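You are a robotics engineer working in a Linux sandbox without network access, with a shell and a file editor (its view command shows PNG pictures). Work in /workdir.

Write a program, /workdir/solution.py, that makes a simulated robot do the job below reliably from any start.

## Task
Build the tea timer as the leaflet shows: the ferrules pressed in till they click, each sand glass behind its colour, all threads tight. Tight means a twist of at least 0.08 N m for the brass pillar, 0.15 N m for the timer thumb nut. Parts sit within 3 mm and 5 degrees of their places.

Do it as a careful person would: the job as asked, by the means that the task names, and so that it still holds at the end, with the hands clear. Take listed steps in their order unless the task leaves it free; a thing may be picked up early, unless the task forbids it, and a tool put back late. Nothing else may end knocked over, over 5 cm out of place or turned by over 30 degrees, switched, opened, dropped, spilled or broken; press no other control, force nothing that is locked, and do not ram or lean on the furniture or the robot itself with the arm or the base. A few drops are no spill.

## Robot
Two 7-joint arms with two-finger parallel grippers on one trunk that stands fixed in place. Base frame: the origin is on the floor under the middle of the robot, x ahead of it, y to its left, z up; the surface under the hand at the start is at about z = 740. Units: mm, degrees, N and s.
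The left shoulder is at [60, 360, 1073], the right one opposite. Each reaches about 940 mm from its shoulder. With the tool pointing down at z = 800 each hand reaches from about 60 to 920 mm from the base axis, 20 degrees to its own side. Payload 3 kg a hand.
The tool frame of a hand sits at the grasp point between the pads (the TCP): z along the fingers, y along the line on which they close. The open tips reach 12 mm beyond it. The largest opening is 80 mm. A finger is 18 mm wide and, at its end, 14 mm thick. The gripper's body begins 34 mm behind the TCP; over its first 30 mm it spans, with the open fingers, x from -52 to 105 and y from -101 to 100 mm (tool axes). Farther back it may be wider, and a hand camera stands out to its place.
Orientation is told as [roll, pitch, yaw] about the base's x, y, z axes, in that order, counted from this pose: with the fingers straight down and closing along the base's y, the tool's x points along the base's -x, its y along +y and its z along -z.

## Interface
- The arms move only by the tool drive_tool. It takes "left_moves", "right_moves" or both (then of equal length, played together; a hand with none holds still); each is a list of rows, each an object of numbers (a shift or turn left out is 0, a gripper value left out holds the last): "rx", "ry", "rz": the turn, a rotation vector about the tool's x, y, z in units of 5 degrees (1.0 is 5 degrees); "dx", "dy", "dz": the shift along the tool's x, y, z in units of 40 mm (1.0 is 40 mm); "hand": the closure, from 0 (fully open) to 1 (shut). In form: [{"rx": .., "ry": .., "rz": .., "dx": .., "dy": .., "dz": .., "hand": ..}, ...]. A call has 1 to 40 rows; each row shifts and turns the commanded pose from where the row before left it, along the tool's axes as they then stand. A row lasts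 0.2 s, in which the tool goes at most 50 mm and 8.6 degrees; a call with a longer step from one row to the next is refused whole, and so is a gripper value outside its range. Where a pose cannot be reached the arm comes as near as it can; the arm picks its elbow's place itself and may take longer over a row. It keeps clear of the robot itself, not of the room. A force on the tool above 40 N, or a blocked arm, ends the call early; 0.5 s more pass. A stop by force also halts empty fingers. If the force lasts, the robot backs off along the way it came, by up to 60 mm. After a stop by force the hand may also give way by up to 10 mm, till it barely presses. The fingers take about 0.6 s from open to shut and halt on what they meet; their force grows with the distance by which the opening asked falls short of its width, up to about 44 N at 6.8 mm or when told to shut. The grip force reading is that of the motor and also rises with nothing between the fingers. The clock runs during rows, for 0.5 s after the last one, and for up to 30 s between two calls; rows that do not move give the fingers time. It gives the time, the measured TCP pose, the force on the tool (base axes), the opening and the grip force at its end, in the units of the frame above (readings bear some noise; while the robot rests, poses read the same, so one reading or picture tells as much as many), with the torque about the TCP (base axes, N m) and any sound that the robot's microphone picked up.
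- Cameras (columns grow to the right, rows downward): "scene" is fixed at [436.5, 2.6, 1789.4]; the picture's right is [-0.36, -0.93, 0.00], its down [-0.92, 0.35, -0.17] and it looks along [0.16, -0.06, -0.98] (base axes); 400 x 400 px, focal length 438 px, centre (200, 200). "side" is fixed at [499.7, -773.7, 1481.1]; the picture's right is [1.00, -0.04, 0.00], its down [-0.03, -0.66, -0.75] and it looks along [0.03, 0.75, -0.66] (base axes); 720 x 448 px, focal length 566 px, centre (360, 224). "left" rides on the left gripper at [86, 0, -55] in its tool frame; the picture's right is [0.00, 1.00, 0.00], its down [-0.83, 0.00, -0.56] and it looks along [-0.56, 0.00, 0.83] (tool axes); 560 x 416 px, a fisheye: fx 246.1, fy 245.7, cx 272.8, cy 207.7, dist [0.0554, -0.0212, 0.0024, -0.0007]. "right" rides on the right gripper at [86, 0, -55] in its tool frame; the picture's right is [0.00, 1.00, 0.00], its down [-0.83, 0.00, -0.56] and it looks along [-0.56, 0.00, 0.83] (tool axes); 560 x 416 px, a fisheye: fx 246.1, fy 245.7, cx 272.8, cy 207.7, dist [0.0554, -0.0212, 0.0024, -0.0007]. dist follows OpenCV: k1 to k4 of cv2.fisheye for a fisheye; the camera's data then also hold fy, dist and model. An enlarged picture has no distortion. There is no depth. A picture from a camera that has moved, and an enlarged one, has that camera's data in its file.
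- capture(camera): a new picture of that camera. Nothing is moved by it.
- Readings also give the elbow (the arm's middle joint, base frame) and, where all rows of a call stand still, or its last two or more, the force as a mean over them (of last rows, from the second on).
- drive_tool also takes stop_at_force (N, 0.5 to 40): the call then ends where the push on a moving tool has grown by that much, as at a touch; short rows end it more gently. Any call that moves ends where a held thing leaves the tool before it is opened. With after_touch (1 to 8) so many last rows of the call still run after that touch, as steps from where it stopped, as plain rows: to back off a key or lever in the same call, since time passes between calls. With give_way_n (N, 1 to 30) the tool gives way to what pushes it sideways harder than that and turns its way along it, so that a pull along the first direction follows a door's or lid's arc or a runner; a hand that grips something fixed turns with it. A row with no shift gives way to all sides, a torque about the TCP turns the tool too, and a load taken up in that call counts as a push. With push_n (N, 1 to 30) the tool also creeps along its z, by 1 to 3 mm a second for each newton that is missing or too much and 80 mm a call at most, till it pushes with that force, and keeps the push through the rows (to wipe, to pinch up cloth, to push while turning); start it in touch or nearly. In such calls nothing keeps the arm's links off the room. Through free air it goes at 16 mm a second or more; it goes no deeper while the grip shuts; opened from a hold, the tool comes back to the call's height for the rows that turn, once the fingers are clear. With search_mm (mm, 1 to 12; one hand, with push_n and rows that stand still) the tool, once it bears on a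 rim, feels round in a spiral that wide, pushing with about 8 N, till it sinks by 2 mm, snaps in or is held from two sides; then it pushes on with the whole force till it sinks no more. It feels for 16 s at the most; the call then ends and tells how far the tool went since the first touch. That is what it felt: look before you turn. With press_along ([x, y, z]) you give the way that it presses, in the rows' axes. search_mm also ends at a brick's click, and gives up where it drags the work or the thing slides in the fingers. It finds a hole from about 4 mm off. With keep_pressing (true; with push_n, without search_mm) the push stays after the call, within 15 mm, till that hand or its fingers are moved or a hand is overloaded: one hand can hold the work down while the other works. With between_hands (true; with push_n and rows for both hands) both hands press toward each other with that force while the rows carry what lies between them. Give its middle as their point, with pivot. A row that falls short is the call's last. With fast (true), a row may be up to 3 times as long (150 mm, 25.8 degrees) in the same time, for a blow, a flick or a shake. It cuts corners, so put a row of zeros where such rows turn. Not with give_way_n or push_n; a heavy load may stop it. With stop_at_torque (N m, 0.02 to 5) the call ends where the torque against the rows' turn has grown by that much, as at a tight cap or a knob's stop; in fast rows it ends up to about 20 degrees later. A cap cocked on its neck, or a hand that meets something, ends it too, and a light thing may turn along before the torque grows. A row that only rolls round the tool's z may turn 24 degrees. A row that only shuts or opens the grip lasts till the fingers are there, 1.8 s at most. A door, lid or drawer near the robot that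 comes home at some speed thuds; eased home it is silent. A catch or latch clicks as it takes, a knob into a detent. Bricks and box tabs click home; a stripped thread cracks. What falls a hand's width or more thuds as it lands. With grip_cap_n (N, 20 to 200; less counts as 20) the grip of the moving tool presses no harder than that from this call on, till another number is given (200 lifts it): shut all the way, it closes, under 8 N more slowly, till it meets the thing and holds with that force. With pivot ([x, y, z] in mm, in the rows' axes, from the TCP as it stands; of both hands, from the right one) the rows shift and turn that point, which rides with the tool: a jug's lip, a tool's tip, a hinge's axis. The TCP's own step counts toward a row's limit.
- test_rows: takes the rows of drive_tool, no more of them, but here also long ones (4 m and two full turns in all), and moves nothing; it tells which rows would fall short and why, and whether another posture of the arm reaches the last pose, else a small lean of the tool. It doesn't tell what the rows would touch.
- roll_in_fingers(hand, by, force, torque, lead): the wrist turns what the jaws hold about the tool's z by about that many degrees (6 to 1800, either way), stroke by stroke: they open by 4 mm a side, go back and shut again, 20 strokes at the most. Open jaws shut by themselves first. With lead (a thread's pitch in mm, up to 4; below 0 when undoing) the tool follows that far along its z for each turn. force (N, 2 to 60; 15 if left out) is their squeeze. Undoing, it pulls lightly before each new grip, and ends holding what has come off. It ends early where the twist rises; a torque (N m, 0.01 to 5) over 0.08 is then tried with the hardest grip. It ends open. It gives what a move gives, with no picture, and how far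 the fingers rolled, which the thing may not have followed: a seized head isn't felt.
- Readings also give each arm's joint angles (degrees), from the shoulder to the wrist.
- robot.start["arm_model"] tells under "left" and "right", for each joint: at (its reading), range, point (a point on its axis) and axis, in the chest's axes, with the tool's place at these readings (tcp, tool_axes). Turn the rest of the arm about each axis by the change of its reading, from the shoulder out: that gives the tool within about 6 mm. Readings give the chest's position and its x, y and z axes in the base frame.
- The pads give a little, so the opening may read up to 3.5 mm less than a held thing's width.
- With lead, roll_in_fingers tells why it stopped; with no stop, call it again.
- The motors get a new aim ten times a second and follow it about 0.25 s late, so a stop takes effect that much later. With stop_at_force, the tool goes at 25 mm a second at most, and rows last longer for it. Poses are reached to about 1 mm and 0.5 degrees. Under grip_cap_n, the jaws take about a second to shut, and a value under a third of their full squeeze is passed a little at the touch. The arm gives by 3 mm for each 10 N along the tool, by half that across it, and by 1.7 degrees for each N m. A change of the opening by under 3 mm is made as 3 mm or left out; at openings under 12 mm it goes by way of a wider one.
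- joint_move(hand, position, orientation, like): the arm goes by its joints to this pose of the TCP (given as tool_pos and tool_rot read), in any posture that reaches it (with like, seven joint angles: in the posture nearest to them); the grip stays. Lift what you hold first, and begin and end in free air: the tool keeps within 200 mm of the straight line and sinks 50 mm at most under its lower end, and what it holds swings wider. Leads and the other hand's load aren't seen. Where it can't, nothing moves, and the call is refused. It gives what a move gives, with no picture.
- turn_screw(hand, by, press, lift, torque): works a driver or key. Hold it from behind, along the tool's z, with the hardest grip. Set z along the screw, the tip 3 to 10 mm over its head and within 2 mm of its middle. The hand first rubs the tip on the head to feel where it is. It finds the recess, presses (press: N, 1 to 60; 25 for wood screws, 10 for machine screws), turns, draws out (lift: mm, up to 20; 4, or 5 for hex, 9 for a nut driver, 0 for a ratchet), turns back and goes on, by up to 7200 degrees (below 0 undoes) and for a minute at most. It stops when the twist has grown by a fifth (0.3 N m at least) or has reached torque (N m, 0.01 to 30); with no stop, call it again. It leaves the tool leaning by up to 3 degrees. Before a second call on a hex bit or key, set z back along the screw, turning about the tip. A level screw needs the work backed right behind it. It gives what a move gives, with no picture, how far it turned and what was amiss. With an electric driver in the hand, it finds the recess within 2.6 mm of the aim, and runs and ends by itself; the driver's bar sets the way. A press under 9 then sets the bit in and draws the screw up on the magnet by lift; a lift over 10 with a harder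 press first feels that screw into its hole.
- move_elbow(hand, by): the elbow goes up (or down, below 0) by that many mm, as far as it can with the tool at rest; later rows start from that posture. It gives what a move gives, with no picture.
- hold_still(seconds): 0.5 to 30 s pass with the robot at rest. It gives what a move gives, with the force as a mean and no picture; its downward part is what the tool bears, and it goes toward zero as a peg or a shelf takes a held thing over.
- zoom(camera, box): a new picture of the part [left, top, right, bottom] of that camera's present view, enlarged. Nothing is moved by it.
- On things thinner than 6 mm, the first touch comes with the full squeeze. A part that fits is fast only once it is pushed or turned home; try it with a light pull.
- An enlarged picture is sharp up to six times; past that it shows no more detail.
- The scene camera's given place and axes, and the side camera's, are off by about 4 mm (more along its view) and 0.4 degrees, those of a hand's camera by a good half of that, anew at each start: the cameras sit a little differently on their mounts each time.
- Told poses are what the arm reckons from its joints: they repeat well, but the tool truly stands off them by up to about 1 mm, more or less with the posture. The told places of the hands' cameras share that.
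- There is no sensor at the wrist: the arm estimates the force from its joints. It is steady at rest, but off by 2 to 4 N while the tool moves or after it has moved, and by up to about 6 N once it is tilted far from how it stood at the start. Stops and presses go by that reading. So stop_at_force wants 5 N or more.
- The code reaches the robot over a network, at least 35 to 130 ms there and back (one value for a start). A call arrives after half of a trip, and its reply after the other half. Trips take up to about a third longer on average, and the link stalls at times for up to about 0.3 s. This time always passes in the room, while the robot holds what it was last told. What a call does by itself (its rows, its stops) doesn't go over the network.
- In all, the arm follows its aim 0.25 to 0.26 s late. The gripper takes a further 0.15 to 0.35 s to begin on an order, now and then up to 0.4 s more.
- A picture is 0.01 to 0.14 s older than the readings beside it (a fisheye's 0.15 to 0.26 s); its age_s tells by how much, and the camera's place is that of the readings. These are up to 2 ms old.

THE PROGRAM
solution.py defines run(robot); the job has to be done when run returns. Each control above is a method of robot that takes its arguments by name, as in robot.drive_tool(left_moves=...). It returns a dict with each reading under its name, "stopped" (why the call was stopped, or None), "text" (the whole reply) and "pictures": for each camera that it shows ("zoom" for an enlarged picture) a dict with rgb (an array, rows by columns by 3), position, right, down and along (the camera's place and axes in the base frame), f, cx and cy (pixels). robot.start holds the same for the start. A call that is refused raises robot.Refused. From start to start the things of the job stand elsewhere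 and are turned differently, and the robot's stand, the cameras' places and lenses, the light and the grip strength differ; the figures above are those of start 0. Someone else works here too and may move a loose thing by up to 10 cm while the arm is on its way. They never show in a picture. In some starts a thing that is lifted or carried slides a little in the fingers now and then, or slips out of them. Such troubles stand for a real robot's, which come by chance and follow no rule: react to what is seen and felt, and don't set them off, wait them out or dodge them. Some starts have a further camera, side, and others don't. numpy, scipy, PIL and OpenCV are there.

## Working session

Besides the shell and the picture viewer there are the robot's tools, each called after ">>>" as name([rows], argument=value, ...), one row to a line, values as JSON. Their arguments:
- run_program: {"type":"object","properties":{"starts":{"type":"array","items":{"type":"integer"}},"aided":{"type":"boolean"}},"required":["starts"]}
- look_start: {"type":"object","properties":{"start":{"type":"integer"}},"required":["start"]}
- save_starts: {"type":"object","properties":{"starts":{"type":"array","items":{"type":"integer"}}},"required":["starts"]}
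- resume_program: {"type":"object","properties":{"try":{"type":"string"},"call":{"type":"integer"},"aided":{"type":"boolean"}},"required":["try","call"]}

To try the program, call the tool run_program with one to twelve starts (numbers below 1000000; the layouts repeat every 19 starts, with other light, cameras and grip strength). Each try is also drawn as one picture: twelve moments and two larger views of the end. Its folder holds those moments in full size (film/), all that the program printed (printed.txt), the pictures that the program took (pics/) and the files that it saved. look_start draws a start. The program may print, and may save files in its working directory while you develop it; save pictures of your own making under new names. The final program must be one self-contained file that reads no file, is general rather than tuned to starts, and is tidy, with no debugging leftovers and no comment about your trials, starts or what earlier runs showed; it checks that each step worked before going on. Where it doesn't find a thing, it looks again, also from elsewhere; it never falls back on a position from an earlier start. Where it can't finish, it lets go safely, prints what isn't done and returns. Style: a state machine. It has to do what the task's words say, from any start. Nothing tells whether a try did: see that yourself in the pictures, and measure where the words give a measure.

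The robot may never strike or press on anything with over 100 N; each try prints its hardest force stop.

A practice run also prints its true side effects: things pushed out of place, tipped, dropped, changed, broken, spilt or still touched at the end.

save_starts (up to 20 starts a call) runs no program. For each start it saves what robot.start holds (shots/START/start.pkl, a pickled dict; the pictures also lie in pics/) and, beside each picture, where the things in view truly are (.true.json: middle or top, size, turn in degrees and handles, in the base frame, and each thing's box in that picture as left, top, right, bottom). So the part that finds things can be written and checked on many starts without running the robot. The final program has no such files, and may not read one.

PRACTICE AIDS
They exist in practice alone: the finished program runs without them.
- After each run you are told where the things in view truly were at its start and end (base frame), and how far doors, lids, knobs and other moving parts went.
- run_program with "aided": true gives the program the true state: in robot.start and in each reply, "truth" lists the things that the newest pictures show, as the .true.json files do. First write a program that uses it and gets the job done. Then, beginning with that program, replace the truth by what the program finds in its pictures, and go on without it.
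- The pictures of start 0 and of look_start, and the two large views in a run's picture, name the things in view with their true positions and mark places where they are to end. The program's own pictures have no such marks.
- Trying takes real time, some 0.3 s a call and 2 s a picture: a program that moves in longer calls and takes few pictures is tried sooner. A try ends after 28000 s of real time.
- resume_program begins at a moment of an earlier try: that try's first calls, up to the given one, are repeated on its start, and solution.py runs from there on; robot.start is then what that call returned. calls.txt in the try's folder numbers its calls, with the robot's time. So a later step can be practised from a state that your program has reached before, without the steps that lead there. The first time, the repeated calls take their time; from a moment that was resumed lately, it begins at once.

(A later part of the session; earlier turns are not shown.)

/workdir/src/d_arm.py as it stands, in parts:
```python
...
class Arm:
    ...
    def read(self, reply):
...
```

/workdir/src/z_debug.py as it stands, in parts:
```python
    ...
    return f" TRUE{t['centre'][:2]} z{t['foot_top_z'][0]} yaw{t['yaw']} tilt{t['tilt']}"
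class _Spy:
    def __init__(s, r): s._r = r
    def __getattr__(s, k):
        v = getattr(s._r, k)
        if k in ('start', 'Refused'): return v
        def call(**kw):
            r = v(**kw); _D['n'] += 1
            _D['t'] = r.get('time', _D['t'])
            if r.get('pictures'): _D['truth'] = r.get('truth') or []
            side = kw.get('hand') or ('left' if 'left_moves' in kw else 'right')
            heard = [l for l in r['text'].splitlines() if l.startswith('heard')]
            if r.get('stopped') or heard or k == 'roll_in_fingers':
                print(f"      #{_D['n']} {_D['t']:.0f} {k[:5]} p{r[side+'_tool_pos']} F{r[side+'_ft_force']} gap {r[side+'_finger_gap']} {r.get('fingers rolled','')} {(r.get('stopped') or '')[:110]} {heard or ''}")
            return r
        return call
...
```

>>> run_program(starts=[1,5,8,17], aided=true)

```text
start 1: the program ran to its end; ended at 682 s after 274 calls; force stops 0; side effects: none; picture: runs/013_start1/film.png
truly, at the start (base frame, mm): timer base middle [505.0, -101.0, 756.0], turned 0.0 degrees; green sand glass middle [734.0, 99.0, 791.0], turned -100.0 degrees; yellow sand glass middle [725.0, 45.0, 791.0], turned -100.0 degrees; red sand glass middle [743.0, 153.0, 791.0], turned -100.0 degrees; walnut bar middle [749.0, -89.0, 747.0], turned -178.0 degrees; brass pillar middle [763.0, -234.0, 804.0], turned -88.0 degrees; timer thumb nut middle [637.0, -164.0, 748.0], turned 90.0 degrees; brass pillar middle [766.0, -314.0, 804.0], turned -88.0 degrees; timer thumb nut middle [513.0, -310.0, 748.0], turned 158.0 degrees; brass ferrule middle [672.0, -24.0, 749.0], turned -133.0 degrees; brass ferrule middle [542.0, 140.0, 749.0], turned -169.0 degrees; brass ferrule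 middle [653.0, 276.0, 749.0], turned -87.0 degrees; glass holder middle [734.0, 99.0, 752.0], turned -100.0 degrees; pillar board middle [764.0, -274.0, 750.0], turned -88.0 degrees
truly, at the end (base frame, mm): timer base middle [505.0, -102.0, 756.0], turned -1.0 degrees; green sand glass middle [734.0, 99.0, 791.0], turned -100.0 degrees; yellow sand glass middle [725.0, 45.0, 791.0], turned -100.0 degrees; red sand glass middle [743.0, 153.0, 791.0], turned -100.0 degrees; walnut bar middle [749.0, -89.0, 747.0], turned -178.0 degrees; brass pillar middle [428.0, -94.0, 816.0], turned -78.0 degrees; timer thumb nut middle [637.0, -164.0, 748.0], turned 90.0 degrees; brass pillar middle [584.0, -97.0, 816.0], turned -65.0 degrees; timer thumb nut middle [513.0, -310.0, 748.0], turned 158.0 degrees; brass ferrule middle [649.0, -28.0, 754.0], turned -84.0 degrees; brass ferrule middle [469.0, -95.0, 764.0], turned 141.0 degrees; brass ferrule middle [653.0, 276.0, 749.0], turned -87.0 degrees
he force on the tool changed by as much as was asked; the commanded pose now  ['heard: snap']
   #152 451s measure_base: [ 505.34 -100.85] -0.75 sc0.94,0.94 TRUE[505.0, -102.0] z740.0 yaw-1.0 tilt0
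ferrule fitted
   #152 451s inspect: -> CHOOSE right [468.46 -94.62 755.52] tilt 0.1 sc0.94,0.94,0.56,0.56,0.56 TRUE[469.0, -95.0] z755.0 yaw141.0 tilt0
   #152 451s choose: ferrule 0 right cost 8 yaw 80 tilt -0
   #157 460s find: [671.6  -23.84 740.41] sc0.81 TRUE[672.0, -24.0] z740.0 yaw-133.0 tilt0
      #163 470 drive p[671.4, -24.2, 905.9] F[-0.6, -0.1, -0.9] gap 0.0  stopped in row 7 (right hand): the held thing left the tool; the commanded pose is now the measured one ['heard: thud']
grasp: the right arm did not arrive: stopped in row 7 (right hand): the held thing left the tool; the commanded pose is now the measured one
   #192 505s survey: base(505,-101) bar(749,-88) ferru(652,276) ferru(649,-26) green(733,100) red g(742,153) yello(724,46) nut(516,-309) nut(637,-163) board(763,-271) holde(730,99) leafl(960,-80) -> CHOOSE
   #192 505s choose: ferrule 0 right cost 8 yaw 80 tilt -0
find: the ferrule is not where it was
   #225 573s survey: base(505,-101) bar(748,-89) ferru(652,275) ferru(647,-28) green(733,99) red g(742,152) yello(724,44) nut(513,-309) nut(637,-164) board(763,-273) holde(730,96) leafl(960,-80) -> CHOOSE
   #225 573s choose: ferrule 0 right cost 8 yaw 80 tilt -0
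find: the ferrule is not where it was
   #258 642s survey: base(505,-101) bar(748,-90) ferru(653,276) green(733,99) red g(742,153) yello(723,44) nut(516,-309) nut(638,-163) board(763,-272) holde(731,98) leafl(970,-80) -> CHOOSE
   #258 642s choose: ferrule 0 left cost 8 yaw -30 tilt -0
find: the left arm did not arrive: out of reach
recover: -0.17375000000000007 is not a number from 0 to 1
recover: -0.17375000000000007 is not a number from 0 to 1
recover: -0.17375000000000007 is not a number from 0 to 1
recover: -0.17375000000000007 is not a number from 0 to 1
recover: -0.17375000000000007 is not a number from 0 to 1
recover: -0.17375000000000007 is not a number from 0 to 1
recover: -0.17375000000000007 is not a number from 0 to 1
recover: -0.17375000000000007 is not a number from 0 to 1
recover: -0.17375000000000007 is not a number from 0 to 1
recover: -0.17375000000000007 is not a number from 0 to 1
recover: -0.17375000000000007 is not a number from 0 to 1
not done: ferrule, ferrule, green glass, yellow glass, red glass, bar, nut, nut
END t=682 troubles 15 undone 8

start 5: the program ran to its end; ended at 640 s after 273 calls; force stops 0; side effects: none; picture: runs/013_start5/film.png
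truly, at the start (base frame, mm): timer base middle [729.0, -53.0, 756.0], turned -176.0 degrees; green sand glass middle [835.0, 159.0, 791.0], turned -67.0 degrees; yellow sand glass middle [856.0, 108.0, 791.0], turned -67.0 degrees; red sand glass middle [814.0, 210.0, 791.0], turned -67.0 degrees; walnut bar middle [505.0, -193.0, 747.0], turned 2.0 degrees; brass pillar middle [728.0, -207.0, 804.0], turned -51.0 degrees; timer thumb nut middle [583.0, -67.0, 748.0], turned -97.0 degrees; brass pillar middle [779.0, -269.0, 804.0], turned -51.0 degrees; timer thumb nut middle [543.0, -23.0, 748.0], turned 167.0 degrees; brass ferrule middle [644.0, 40.0, 749.0], turned -113.0 degrees; brass ferrule middle [609.0, 105.0, 749.0], turned -87.0 degrees; brass ferrule middle [551.0, 248.0, 749.0], turned 74.0 degrees; pillar board middle [754.0, -238.0, 750.0], turned -51.0 degrees; glass holder middle [835.0, 159.0, 752.0], turned -67.0 degrees; leaflet middle [955.0, -191.0, 873.0], turned -88.0 degrees
truly, at the end (base frame, mm): timer base middle [673.0, -78.0, 756.0], turned 119.0 degrees; green sand glass middle [835.0, 159.0, 791.0], turned -67.0 degrees; yellow sand glass middle [856.0, 108.0, 791.0], turned -67.0 degrees; red sand glass middle [814.0, 210.0, 791.0], turned -67.0 degrees; walnut bar middle [505.0, -193.0, 747.0], turned 2.0 degrees; brass pillar middle [630.0, -13.0, 816.0], turned -65.0 degrees; timer thumb nut middle [571.0, -57.0, 748.0], turned -88.0 degrees; brass pillar middle [706.0, -149.0, 816.0], turned -56.0 degrees; timer thumb nut middle [543.0, -23.0, 748.0], turned 167.0 degrees; brass ferrule middle [668.0, -81.0, 764.0], turned 96.0 degrees; brass ferrule middle [686.0, -113.0, 764.0], turned -3.0 degrees; brass ferrule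 middle [551.0, 248.0, 749.0], turned 74.0 degrees; pillar board middle [753.0, -239.0, 750.0], turned -49.0 degrees; glass holder middle [835.0, 159.0, 752.0], turned -67.0 degrees; leaflet middle [955.0, -191.0, 873.0], turned -88.0 degrees
p 25.8  stopped in row 4 (right hand): the force on the tool changed by as much as was asked; the commanded pose now l 
   #216 573s insert: -> ALIGN foot z 775.1 off [-0.31  0.52]
   #220 576s measure_hold: foot [ 0.68  0.23 20.16] -> [ 0.78  0.39 20.05] turn [-0.16  0.58  0.  ] gap 25.8 sc0.79,0.80 est [703.76 -95.48 899.74] TRUE[704.0, -96.0] z899.0 yaw141.0 tilt0
   #223 582s measure_base: [705.02 -89.44] 164.68 sc0.96,0.96 TRUE[705.0, -89.0] z740.0 yaw164.0 tilt0
      #226 587 drive p[703.4, -95.4, 777.6] F[1.1, -1.9, 0.5] gap 25.8  stopped in row 9 (right hand): the force on the tool changed by as much as was asked; the commanded pose now l 
   #227 588s insert: -> INSPECT foot z 757.4 off [0.35 0.25]
   #232 596s measure_base: [705.04 -88.8 ] 164.42 sc0.90,0.90 TRUE[705.0, -89.0] z740.0 yaw164.0 tilt0
   #232 596s inspect: -> PRESS right [703.44 -94.8  757.37] tilt 0.0 sc0.90,0.90,0.89,0.90,0.90 TRUE[703.0, -95.0] z756.0 yaw141.0 tilt0
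      #236 604 drive p[703.1, -94.8, 785.1] F[0.9, -0.4, -0.4] gap 0.0  stopped in row 13 (right hand): the force on the tool changed by as much as was asked; the commanded pose now  ['heard: snap']
   #242 612s measure_base: [704.75 -89.2 ] 164.47 sc0.90,0.90 TRUE[705.0, -89.0] z740.0 yaw164.0 tilt0
ferrule fitted
   #242 612s inspect: -> CHOOSE right [703.05 -95.17 755.85] tilt 0.0 sc0.90,0.90,0.88,0.86,0.88 TRUE[703.0, -95.0] z755.0 yaw141.0 tilt0
   #242 612s choose: ferrule 37 left cost 21 yaw -35 tilt -0
find: the left arm did not arrive: out of reach
recover: -0.16749999999999998 is not a number from 0 to 1
recover: -0.16749999999999998 is not a number from 0 to 1
recover: -0.16749999999999998 is not a number from 0 to 1
recover: -0.16749999999999998 is not a number from 0 to 1
recover: -0.16749999999999998 is not a number from 0 to 1
recover: -0.16749999999999998 is not a number from 0 to 1
recover: -0.16749999999999998 is not a number from 0 to 1
recover: -0.16749999999999998 is not a number from 0 to 1
recover: -0.16749999999999998 is not a number from 0 to 1
recover: -0.16749999999999998 is not a number from 0 to 1
recover: -0.16749999999999998 is not a number from 0 to 1
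recover: -0.16749999999999998 is not a number from 0 to 1
recover: -0.16749999999999998 is not a number from 0 to 1
recover: -0.16749999999999998 is not a number from 0 to 1
not done: ferrule, green glass, yellow glass, red glass, bar, nut, nut
finish: the left arm did not arrive: out of reach
END t=640 troubles 16 undone 7

start 8: the program ran to its end; ended at 1818 s after 1046 calls; force stops 1, the hardest at 41 N; side effects: none; picture: runs/013_start8/film.png
truly, at the start (base frame, mm): timer base middle [654.0, 107.0, 756.0], turned 2.0 degrees; green sand glass middle [739.0, 290.0, 791.0], turned -66.0 degrees; yellow sand glass middle [761.0, 240.0, 791.0], turned -66.0 degrees; red sand glass middle [717.0, 341.0, 791.0], turned -66.0 degrees; walnut bar middle [543.0, -144.0, 747.0], turned -72.0 degrees; brass pillar middle [758.0, -180.0, 804.0], turned -75.0 degrees; timer thumb nut middle [823.0, 40.0, 748.0], turned -120.0 degrees; brass pillar middle [778.0, -257.0, 804.0], turned -75.0 degrees; timer thumb nut middle [723.0, -53.0, 748.0], turned 69.0 degrees; brass ferrule middle [482.0, 145.0, 749.0], turned 80.0 degrees; brass ferrule middle [580.0, 256.0, 749.0], turned 2.0 degrees; brass ferrule middle [647.0, 208.0, 749.0], turned -99.0 degrees; glass holder middle [739.0, 290.0, 752.0], turned -66.0 degrees; caddy middle [500.0, -830.0, 775.0], turned 0.0 degrees
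truly, at the end (base frame, mm): timer base middle [654.0, 107.0, 756.0], turned 4.0 degrees; green sand glass middle [616.0, 110.0, 804.0], turned -19.0 degrees; yellow sand glass middle [654.0, 113.0, 804.0], turned -12.0 degrees; red sand glass middle [690.0, 115.0, 804.0], turned 127.0 degrees; walnut bar middle [653.0, 113.0, 852.0], turned 4.0 degrees; brass pillar middle [576.0, 107.0, 816.0], turned -66.0 degrees; timer thumb nut middle [564.0, 152.0, 748.0], turned -60.0 degrees; brass pillar middle [731.0, 118.0, 816.0], turned -66.0 degrees; timer thumb nut middle [589.0, 112.0, 867.0], turned -52.0 degrees; brass ferrule middle [653.0, 113.0, 764.0], turned 163.0 degrees; brass ferrule middle [616.0, 110.0, 764.0], turned 62.0 degrees; brass ferrule middle [690.0, 115.0, 764.0], turned 59.0 degrees; caddy middle [500.0, -830.0, 775.0], turned 0.0 degrees
17s measure_hold: foot [ 0.33  0.   16.33] -> [ 0.89 -0.03 16.97] turn [ 0.   -0.02 -0.  ] gap 21.0 sc0.37,0.42 est [576.36 105.84 898.52] TRUE[577.0, 105.0] z896.0 yaw-24.0 tilt87
   #863 1519s measure_base: [654.21 106.84] 4.01 sc0.99,0.99 TRUE[654.0, 107.0] z740.0 yaw4.0 tilt0
      #866 1522 drive p[576.7, 108.6, 891.6] F[0.8, -0.2, 3.2] gap 21.0  stopped in row 4 (right hand): the force on the tool changed by as much as was asked; the commanded pose now l 
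      #867 1524 drive p[576.9, 108.6, 891.7] F[-0.4, -0.3, 2.7] gap 21.0  stopped in row 4 (right hand): the force on the tool changed by as much as was asked; the commanded pose now l 
   #868 1525s insert: -> ALIGN foot z 889.6 off [-0.47 -0.81]
   #872 1528s measure_hold: foot [ 0.89 -0.03 16.97] -> [ 7.8   0.07 10.8 ] turn [-0.09  5.47  0.  ] gap 21.0 sc0.37,0.48 est [572.89 100.79 905.83] TRUE[576.0, 106.0] z897.0 yaw-25.0 tilt88
   #875 1530s measure_base: [653.9  106.84] 4.07 sc0.98,0.98 TRUE[654.0, 107.0] z740.0 yaw4.0 tilt0
      #877 1533 drive p[579.3, 113.4, 891.6] F[-0.1, 0.9, 1.1] gap 21.0  stopped in row 2 (right hand): the force on the tool changed by as much as was asked; the commanded pose now l 
      #878 1534 drive p[579.0, 113.4, 891.6] F[0.5, 0.3, 2.7] gap 21.0  stopped in row 3 (right hand): the force on the tool changed by as much as was asked; the commanded pose now l 
insert: the right arm did not arrive: stopped in row 3 (right hand): the force on the tool changed by as much as was asked; the commanded pose now lies on the row's line, as far along as the tool got
      #880 1537 drive p[579.1, 112.8, 914.9] F[0.4, -0.1, -0.9] gap 35.0   ['heard: thud']
   #907 1571s survey: base(655,106) board(769,-218) holde(739,288) leafl(990,120) -> CHOOSE
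choose: no nut is seen within reach
   #934 1618s survey: base(655,107) board(770,-219) holde(737,289) leafl(990,120) -> CHOOSE
choose: no nut is seen within reach
   #961 1664s survey: base(655,107) board(769,-218) holde(740,288) leafl(990,120) -> CHOOSE
choose: no nut is seen within reach
   #988 1709s survey: base(654,106) board(769,-218) holde(739,287) leafl(990,120) -> CHOOSE
choose: no nut is seen within reach
   #1015 1752s survey: base(654,107) board(770,-218) holde(737,288) leafl(990,120) -> CHOOSE
choose: no nut is seen within reach
   #1042 1802s survey: base(654,106) board(770,-218) holde(740,287) leafl(990,120) -> CHOOSE
choose: no nut is seen within reach
not done: nut, nut
END t=1818 troubles 15 undone 2

start 17: the program did not end by itself; ended at 1532 s after 718 calls; force stops 16, the hardest at 45 N; side effects: none; picture: runs/013_start17/film.png
truly, at the start (base frame, mm): timer base middle [770.0, -50.0, 756.0], turned -172.0 degrees; green sand glass middle [819.0, 131.0, 791.0], turned -114.0 degrees; yellow sand glass middle [796.0, 81.0, 791.0], turned -114.0 degrees; red sand glass middle [842.0, 181.0, 791.0], turned -114.0 degrees; walnut bar middle [552.0, -196.0, 747.0], turned 16.0 degrees; brass pillar middle [826.0, -222.0, 804.0], turned -114.0 degrees; timer thumb nut middle [701.0, 80.0, 748.0], turned 162.0 degrees; brass pillar middle [794.0, -295.0, 804.0], turned -114.0 degrees; timer thumb nut middle [548.0, -61.0, 748.0], turned 10.0 degrees; brass ferrule middle [564.0, 105.0, 749.0], turned -88.0 degrees; brass ferrule middle [662.0, 186.0, 749.0], turned -97.0 degrees; brass ferrule middle [585.0, 275.0, 749.0], turned -117.0 degrees; pillar board middle [810.0, -258.0, 750.0], turned -114.0 degrees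; glass holder middle [819.0, 131.0, 752.0], turned -114.0 degrees
truly, at the end (base frame, mm): timer base middle [695.0, -85.0, 756.0], turned -173.0 degrees; green sand glass middle [819.0, 131.0, 791.0], turned -114.0 degrees; yellow sand glass middle [796.0, 81.0, 791.0], turned -114.0 degrees; red sand glass middle [842.0, 181.0, 791.0], turned -114.0 degrees; walnut bar middle [552.0, -196.0, 747.0], turned 16.0 degrees; brass pillar middle [619.0, -100.0, 816.0], turned -62.0 degrees; timer thumb nut middle [701.0, 80.0, 748.0], turned 162.0 degrees; brass pillar middle [773.0, -81.0, 816.0], turned -97.0 degrees; timer thumb nut middle [548.0, -61.0, 748.0], turned 10.0 degrees; brass ferrule middle [733.0, -86.0, 764.0], turned 120.0 degrees; brass ferrule middle [662.0, 186.0, 749.0], turned -97.0 degrees; brass ferrule middle [585.0, 275.0, 749.0], turned -117.0 degrees
in row 14 (right hand): the force on the tool changed by as much as was asked; the commanded pose now  
      #602 1323 drive p[733.0, -86.1, 784.9] F[-0.2, -2.3, 4.9] gap 9.9  stopped in row 13 (right hand): the force on the tool passed its limit at 40 N (the readings are from after th 
      #604 1326 drive p[733.0, -86.8, 784.9] F[-1.7, -0.4, 1.8] gap 0.0  stopped in row 6 (right hand): the force on the tool passed its limit at 44 N (the readings are from after the 
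press: the ferrule did not click
   #634 1366s survey: base(694,-85) bar(552,-196) ferru(661,185) ferru(585,275) green(819,131) red g(841,181) yello(796,82) nut(547,-61) nut(699,80) board(812,-260) holde(819,129) leafl(1050,20) -> INSPECT
   #638 1391s measure_base: [694.93 -84.91] -172.97 sc0.97,0.97 TRUE[695.0, -85.0] z740.0 yaw-173.0 tilt0
   #638 1391s inspect: -> PRESS right [732.4  -86.04 753.21] tilt 0.1 sc0.97,0.97,0.47,0.47,0.11 TRUE[733.0, -86.0] z755.0 yaw120.0 tilt180
      #642 1400 drive p[732.3, -86.3, 784.8] F[-2.2, 0.1, 3.6] gap 0.0  stopped in row 13 (right hand): the force on the tool changed by as much as was asked; the commanded pose now  
      #644 1404 drive p[733.0, -85.9, 784.8] F[-1.0, -0.7, 3.7] gap 0.0  stopped in row 13 (right hand): the force on the tool changed by as much as was asked; the commanded pose now  
      #646 1407 drive p[733.6, -86.6, 785.0] F[-0.9, -1.6, 0.6] gap 7.8  stopped in row 6 (right hand): the force on the tool passed its limit at 44 N (the readings are from after the 
press: the ferrule did not click
   #676 1447s survey: base(695,-85) bar(552,-196) ferru(585,274) ferru(662,186) green(821,130) red g(843,180) yello(796,81) nut(701,80) nut(547,-62) board(810,-258) holde(819,128) leafl(1050,20) -> INSPECT
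   #680 1476s measure_base: [694.44 -84.81] -172.95 sc0.96,0.96
   #680 1476s inspect: -> PRESS right [731.91 -85.95 753.44] tilt 0.1 sc0.96,0.96,0.46,0.46,0.14
      #684 1484 drive p[731.7, -85.8, 784.7] F[-1.1, -0.8, 4.1] gap 0.0  stopped in row 14 (right hand): the force on the tool changed by as much as was asked; the commanded pose now  
      #686 1489 drive p[733.5, -86.9, 784.7] F[-1.0, -1.5, 3.4] gap 0.3  stopped in row 13 (right hand): the force on the tool passed its limit at 40 N (the readings are from after th 
      #688 1492 drive p[733.1, -86.3, 785.0] F[-0.7, 0.2, 0.8] gap 0.0  stopped in row 6 (right hand): the force on the tool passed its limit at 42 N (the readings are from after the 
press: the ferrule did not click
```

```bash
cd /workdir; sed -i 's/{(r.get(.stopped.) or ..)\[:110\]}/{_why(r)}/' src/z_debug.py; python - <<'E'
s=open('/workdir/src/z_debug.py').read()
s=s.replace("class _Spy:","""def _why(r):
    s = r.get('stopped') or ''
    for k, v in (('changed by as much', 'TOUCH'), ('torque asked', 'TIGHT')):
        if k in s: return v + ' ' + ' '.join(s.split()[2:4]) * (v == 'TOUCH')
    return s[:100]
class _Spy:""")
open('/workdir/src/z_debug.py','w').write(s)
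E
cat > dev/log.sh <<'E'
#!/bin/bash
sed -E 's/stopped in row ([0-9]+) \([a-z]+ hand\): the force on the tool changed by as much[^[]*/TOUCH r\1 /; s/stopped in row ([0-9]+) \([a-z]+ hand\): the force on the tool passed its limit at ([0-9]+)[^[]*/LIMIT \2 /; s/the twist at the wrist rose to the torque asked for/TIGHT/; s/ +/ /g; s/measure_//' /workdir/runs/$1/printed.txt | grep -v '^ *$'
E
chmod +x dev/log.sh; dev/log.sh 013_start17 | head -75 | cut -c1-210
```

```text
 #27 34s survey: base(769,-51) bar(550,-198) pilla(790,-296) pilla(822,-224) ferru(661,186) ferru(563,104) ferru(584,275) green(821,130) red g(843,180) yello(795,80) nut(546,-63) nut(699,79) board(810,-261) hol
 calib [-1.01 -0.11 1.53 -0.4 -0.1 0. ] rms 0.24 [769.19 -49.43] -171.7 TRUE[770.0, -50.0] z740.0 yaw-172.0 tilt0
 #50 84s base: [769.21 -49.41] -172.19 sc0.66,0.66 TRUE[770.0, -50.0] z740.0 yaw-172.0 tilt0
move_base: the right arm did not arrive: out of reach
 #84 131s survey: base(767,-50) bar(552,-196) pilla(791,-294) pilla(823,-221) ferru(661,187) ferru(563,105) ferru(585,277) green(820,132) red g(841,181) yello(795,81) nut(547,-62) nut(699,81) board(812,-259) ho
 #88 156s base: [767.28 -49.24] -172.54 sc0.70,0.70 TRUE[768.0, -50.0] z740.0 yaw-172.0 tilt0
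 #125 210s survey: base(695,-85) bar(552,-196) pilla(791,-294) pilla(824,-221) ferru(585,274) ferru(661,186) ferru(565,104) green(821,129) red g(844,180) yello(798,80) nut(700,80) nut(548,-62) board(810,-259) h
 #125 210s choose: pillar -78.0 right cost 2 yaw 25 tilt -0
 #129 232s find: [ 793.08 -294.88 749.52] sc0.80 TRUE[794.0, -295.0] z750.0 yaw-114.0 tilt0
 #138 247s hold: foot [ 0.27 -0. 82.28] -> [-0.12 -1.77 81.83] turn [ 1.17 -0.04 0. ] gap 17.4 sc0.88,0.88 est [773.47 -81.36 902.47] TRUE[773.0, -81.0] z902.0 yaw-97.0 tilt1
 #141 253s base: [695.16 -84. ] -173.10 sc0.75,0.75 TRUE[696.0, -84.0] z740.0 yaw-173.0 tilt0
 #145 258s insert: -> INSPECT foot z 765.5 off [-1.58 1.34]
 #150 262s base: [695.19 -84.33] -173.15 sc0.86,0.86 TRUE[696.0, -84.0] z740.0 yaw-173.0 tilt0
 #150 262s inspect: -> SCREW right [773.33 -80.91 766.38] tilt 0.0 sc0.86,0.86,0.59,0.59,0.60,0.29 TRUE[774.0, -81.0] z766.0 yaw-97.0 tilt0
 #154 330 roll_ p[773.6, -80.5, 846.4] F[0.6, -0.9, 0.7] gap 28.6 1030.0 
 #155 374 roll_ p[773.2, -80.4, 844.8] F[-0.1, -0.4, 0.6] gap 28.6 389.0 TIGHT 
 #160 379s base: [695.19 -84.33] -173.08 sc0.83,0.83 TRUE[696.0, -85.0] z740.0 yaw-173.0 tilt0
pillar fitted
 #160 379s inspect: -> CHOOSE right [773.37 -80.85 762.43] tilt 0.1 sc0.83,0.83,0.59,0.59,0.29,0.22 TRUE[774.0, -81.0] z762.0 yaw-97.0 tilt0
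 #160 379s choose: pillar 78.0 right cost 3 yaw 30 tilt -0
 #164 382s find: [ 825.02 -221.6 750.19] sc0.81 TRUE[826.0, -222.0] z750.0 yaw-114.0 tilt0
 #173 396s hold: foot [ 0.32 0. 80.81] -> [-0.07 0.43 80.48] turn [-0.4 -0.25 -0. ] gap 17.4 sc0.87,0.91 est [617.49 -99.98 899.72] TRUE[618.0, -100.0] z899.0 yaw-62.0 tilt1
 #176 402s base: [695.61 -84.16] -172.88 sc1.00,1.00 TRUE[696.0, -85.0] z740.0 yaw-173.0 tilt0
 #179 406 drive p[618.9, -100.5, 847.0] F[0.4, 0.1, 1.3] gap 17.4 TOUCH r9 
 #180 408s insert: -> INSPECT foot z 766.6 off [ 0.45 -1.09]
 #185 411s base: [695.6 -84.37] -173.01 sc0.99,0.99 TRUE[696.0, -85.0] z740.0 yaw-173.0 tilt0
 #185 411s inspect: -> SCREW right [619. -99.82 766.04] tilt 0.3 sc0.99,0.99,0.70,0.70,0.70,0.70 TRUE[619.0, -100.0] z766.0 yaw-61.0 tilt0
 #189 479 roll_ p[618.8, -100.1, 844.3] F[0.3, -0.4, -0.3] gap 28.6 1090.0 
 #190 515 roll_ p[617.9, -99.6, 842.9] F[0.1, -0.5, -0.4] gap 28.6 312.0 TIGHT 
 #195 522s base: [694.96 -84.49] -173.26 sc0.99,0.99 TRUE[695.0, -85.0] z740.0 yaw-173.0 tilt0
pillar fitted
 #195 522s inspect: -> CHOOSE right [618.3 -99.59 762.09] tilt 0.3 sc0.99,0.99,0.68,0.68,0.68,0.18 TRUE[619.0, -100.0] z762.0 yaw-62.0 tilt0
 #195 522s choose: ferrule -37 right cost 21 yaw 65 tilt -0
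 #199 529s find: [563.94 104.49 740.6 ] sc0.81 TRUE[564.0, 105.0] z740.0 yaw-88.0 tilt0
 #206 541 drive p[597.4, 66.4, 920.6] F[-0.5, -0.8, 0.3] gap 0.0 stopped in row 4 (right hand): the held thing left the tool; the commanded pose is now the measured one ['heard: thud']
align: the right arm did not arrive: stopped in row 4 (right hand): the held thing left the tool; the commanded pose is now the measured one
 #235 578s survey: base(694,-85) bar(552,-196) ferru(662,186) ferru(574,66) ferru(585,276) green(819,131) red g(843,181) yello(795,81) nut(700,81) nut(548,-62) board(811,-259) holde(813,132) leafl(1050,20) -> C
 #235 578s choose: ferrule -37 right cost 21 yaw 60 tilt -0
 #239 603s find: [574.64 66.51 739.96] sc0.80 TRUE[575.0, 67.0] z740.0 yaw-31.0 tilt180
 #248 618s hold: foot [ 0.55 -0. 20.84] -> [ 0.88 0.31 20.96] turn [-0.26 0.21 0. ] gap 26.0 sc0.90,0.90 est [732.82 -85.96 898.44] TRUE[733.0, -86.0] z899.0 yaw120.0 tilt180
 #251 625s base: [694.99 -84.81] -172.68 sc0.57,0.57 TRUE[695.0, -85.0] z740.0 yaw-173.0 tilt0
 #254 630 drive p[731.7, -85.9, 775.5] F[-0.9, 0.5, 2.3] gap 26.0 TOUCH r9 
 #255 631s insert: -> INSPECT foot z 754.5 off [ 0.31 -0.25]
 #260 637s base: [694.51 -84.77] -172.94 sc0.97,0.97
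 #260 637s inspect: -> PRESS right [731.89 -85.85 754.02] tilt 0.1 sc0.97,0.97,0.50,0.49,0.09
 #264 646 drive p[732.1, -85.8, 784.9] F[-1.8, -1.0, 3.4] gap 0.0 TOUCH r14 
 #266 650 drive p[732.9, -85.8, 785.1] F[0.5, -0.7, 1.1] gap 1.0 LIMIT 40 
 #268 653 drive p[733.2, -86.2, 784.8] F[0.4, 0.2, 2.0] gap 0.0 LIMIT 44 
press: the ferrule did not click
 #298 693s survey: base(694,-85) bar(552,-196) ferru(661,186) ferru(585,276) green(819,131) red g(841,181) yello(795,81) nut(546,-62) nut(699,80) board(811,-259) holde(819,131) leafl(1050,20) -> INSPECT
 #302 721s base: [694.55 -84.66] -173.01 sc0.97,0.97 TRUE[695.0, -85.0] z740.0 yaw-173.0 tilt0
 #302 721s inspect: -> PRESS right [731.94 -85.72 753.55] tilt 0.1 sc0.97,0.97,0.46,0.46,0.14 TRUE[733.0, -86.0] z755.0 yaw120.0 tilt180
 #306 730 drive p[732.5, -86.7, 784.8] F[0.0, 0.0, 0.7] gap 0.0 TOUCH r14 
 #308 734 drive p[733.3, -85.6, 784.9] F[-0.9, -1.2, 3.0] gap 0.0 TOUCH r13 
 #310 737 drive p[733.0, -85.7, 785.0] F[-1.5, -0.3, 2.6] gap 4.4 LIMIT 45 
press: the ferrule did not click
 #340 779s survey: base(695,-85) bar(552,-196) ferru(585,274) ferru(662,187) green(821,130) red g(844,180) yello(797,80) nut(700,80) nut(548,-61) board(809,-259) holde(820,128) leafl(1050,20) -> INSPECT
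 #344 814s base: [694.59 -84.55] -173.01 sc0.97,0.97 TRUE[695.0, -85.0] z740.0 yaw-173.0 tilt0
 #344 814s inspect: -> PRESS right [732.01 -85.76 753.21] tilt 0.1 sc0.97,0.97,0.48,0.48,0.14 TRUE[733.0, -86.0] z755.0 yaw120.0 tilt180
 #348 822 drive p[733.3, -86.1, 784.8] F[-2.7, -1.2, 4.1] gap 0.0 TOUCH r14 
 #350 826 drive p[732.8, -85.7, 784.9] F[-0.8, -0.7, 2.8] gap 0.0 TOUCH r13 
 #352 829 drive p[733.9, -85.9, 785.1] F[-1.6, 0.2, 1.6] gap 9.1 LIMIT 44 
press: the ferrule did not click
 #382 871s survey: base(694,-85) bar(552,-196) ferru(662,185) ferru(585,276) green(822,129) red g(845,182) yello(796,81) nut(547,-61) nut(699,80) board(810,-259) holde(819,128) leafl(1050,20) -> INSPECT
 #386 894s base: [695. -84.73] -172.96 sc0.97,0.97 TRUE[695.0, -85.0] z740.0 yaw-173.0 tilt0
 #386 894s inspect: -> PRESS right [732.45 -85.79 753.67] tilt 0.1 sc0.97,0.97,0.47,0.47,0.09 TRUE[733.0, -86.0] z755.0 yaw120.0 tilt180
 #390 903 drive p[731.5, -85.5, 784.9] F[-2.2, -1.4, 3.5] gap 0.0 TOUCH r14 
 #392 907 drive p[734.2, -87.1, 784.7] F[-2.7, -0.5, 3.6] gap 0.0 TOUCH r13 
 #394 910 drive p[733.5, -86.2, 784.8] F[-0.6, 0.5, 1.5] gap 9.9 LIMIT 43 
press: the ferrule did not click
 #424 951s survey: base(695,-85) bar(552,-196) ferru(661,185) ferru(585,274) green(820,128) red g(841,181) yello(796,81) nut(547,-61) nut(699,80) board(811,-258) holde(818,128) leafl(1050,20) -> INSPECT
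 #428 974s base: [694.61 -84.77] -172.96 sc0.97,0.97 TRUE[695.0, -85.0] z740.0 yaw-173.0 tilt0
 #428 974s inspect: -> PRESS right [732.1 -86. 753.2] tilt 0.1 sc0.97,0.97,0.47,0.47,0.16 TRUE[733.0, -86.0] z755.0 yaw120.0 tilt180
 #432 984 drive p[732.4, -86.5, 784.8] F[-2.1, -0.9, 5.1] gap 0.0 TOUCH r13 
 #434 988 drive p[733.5, -85.9, 784.8] F[-2.6, -0.6, 2.8] gap 0.0 TOUCH r13 
```

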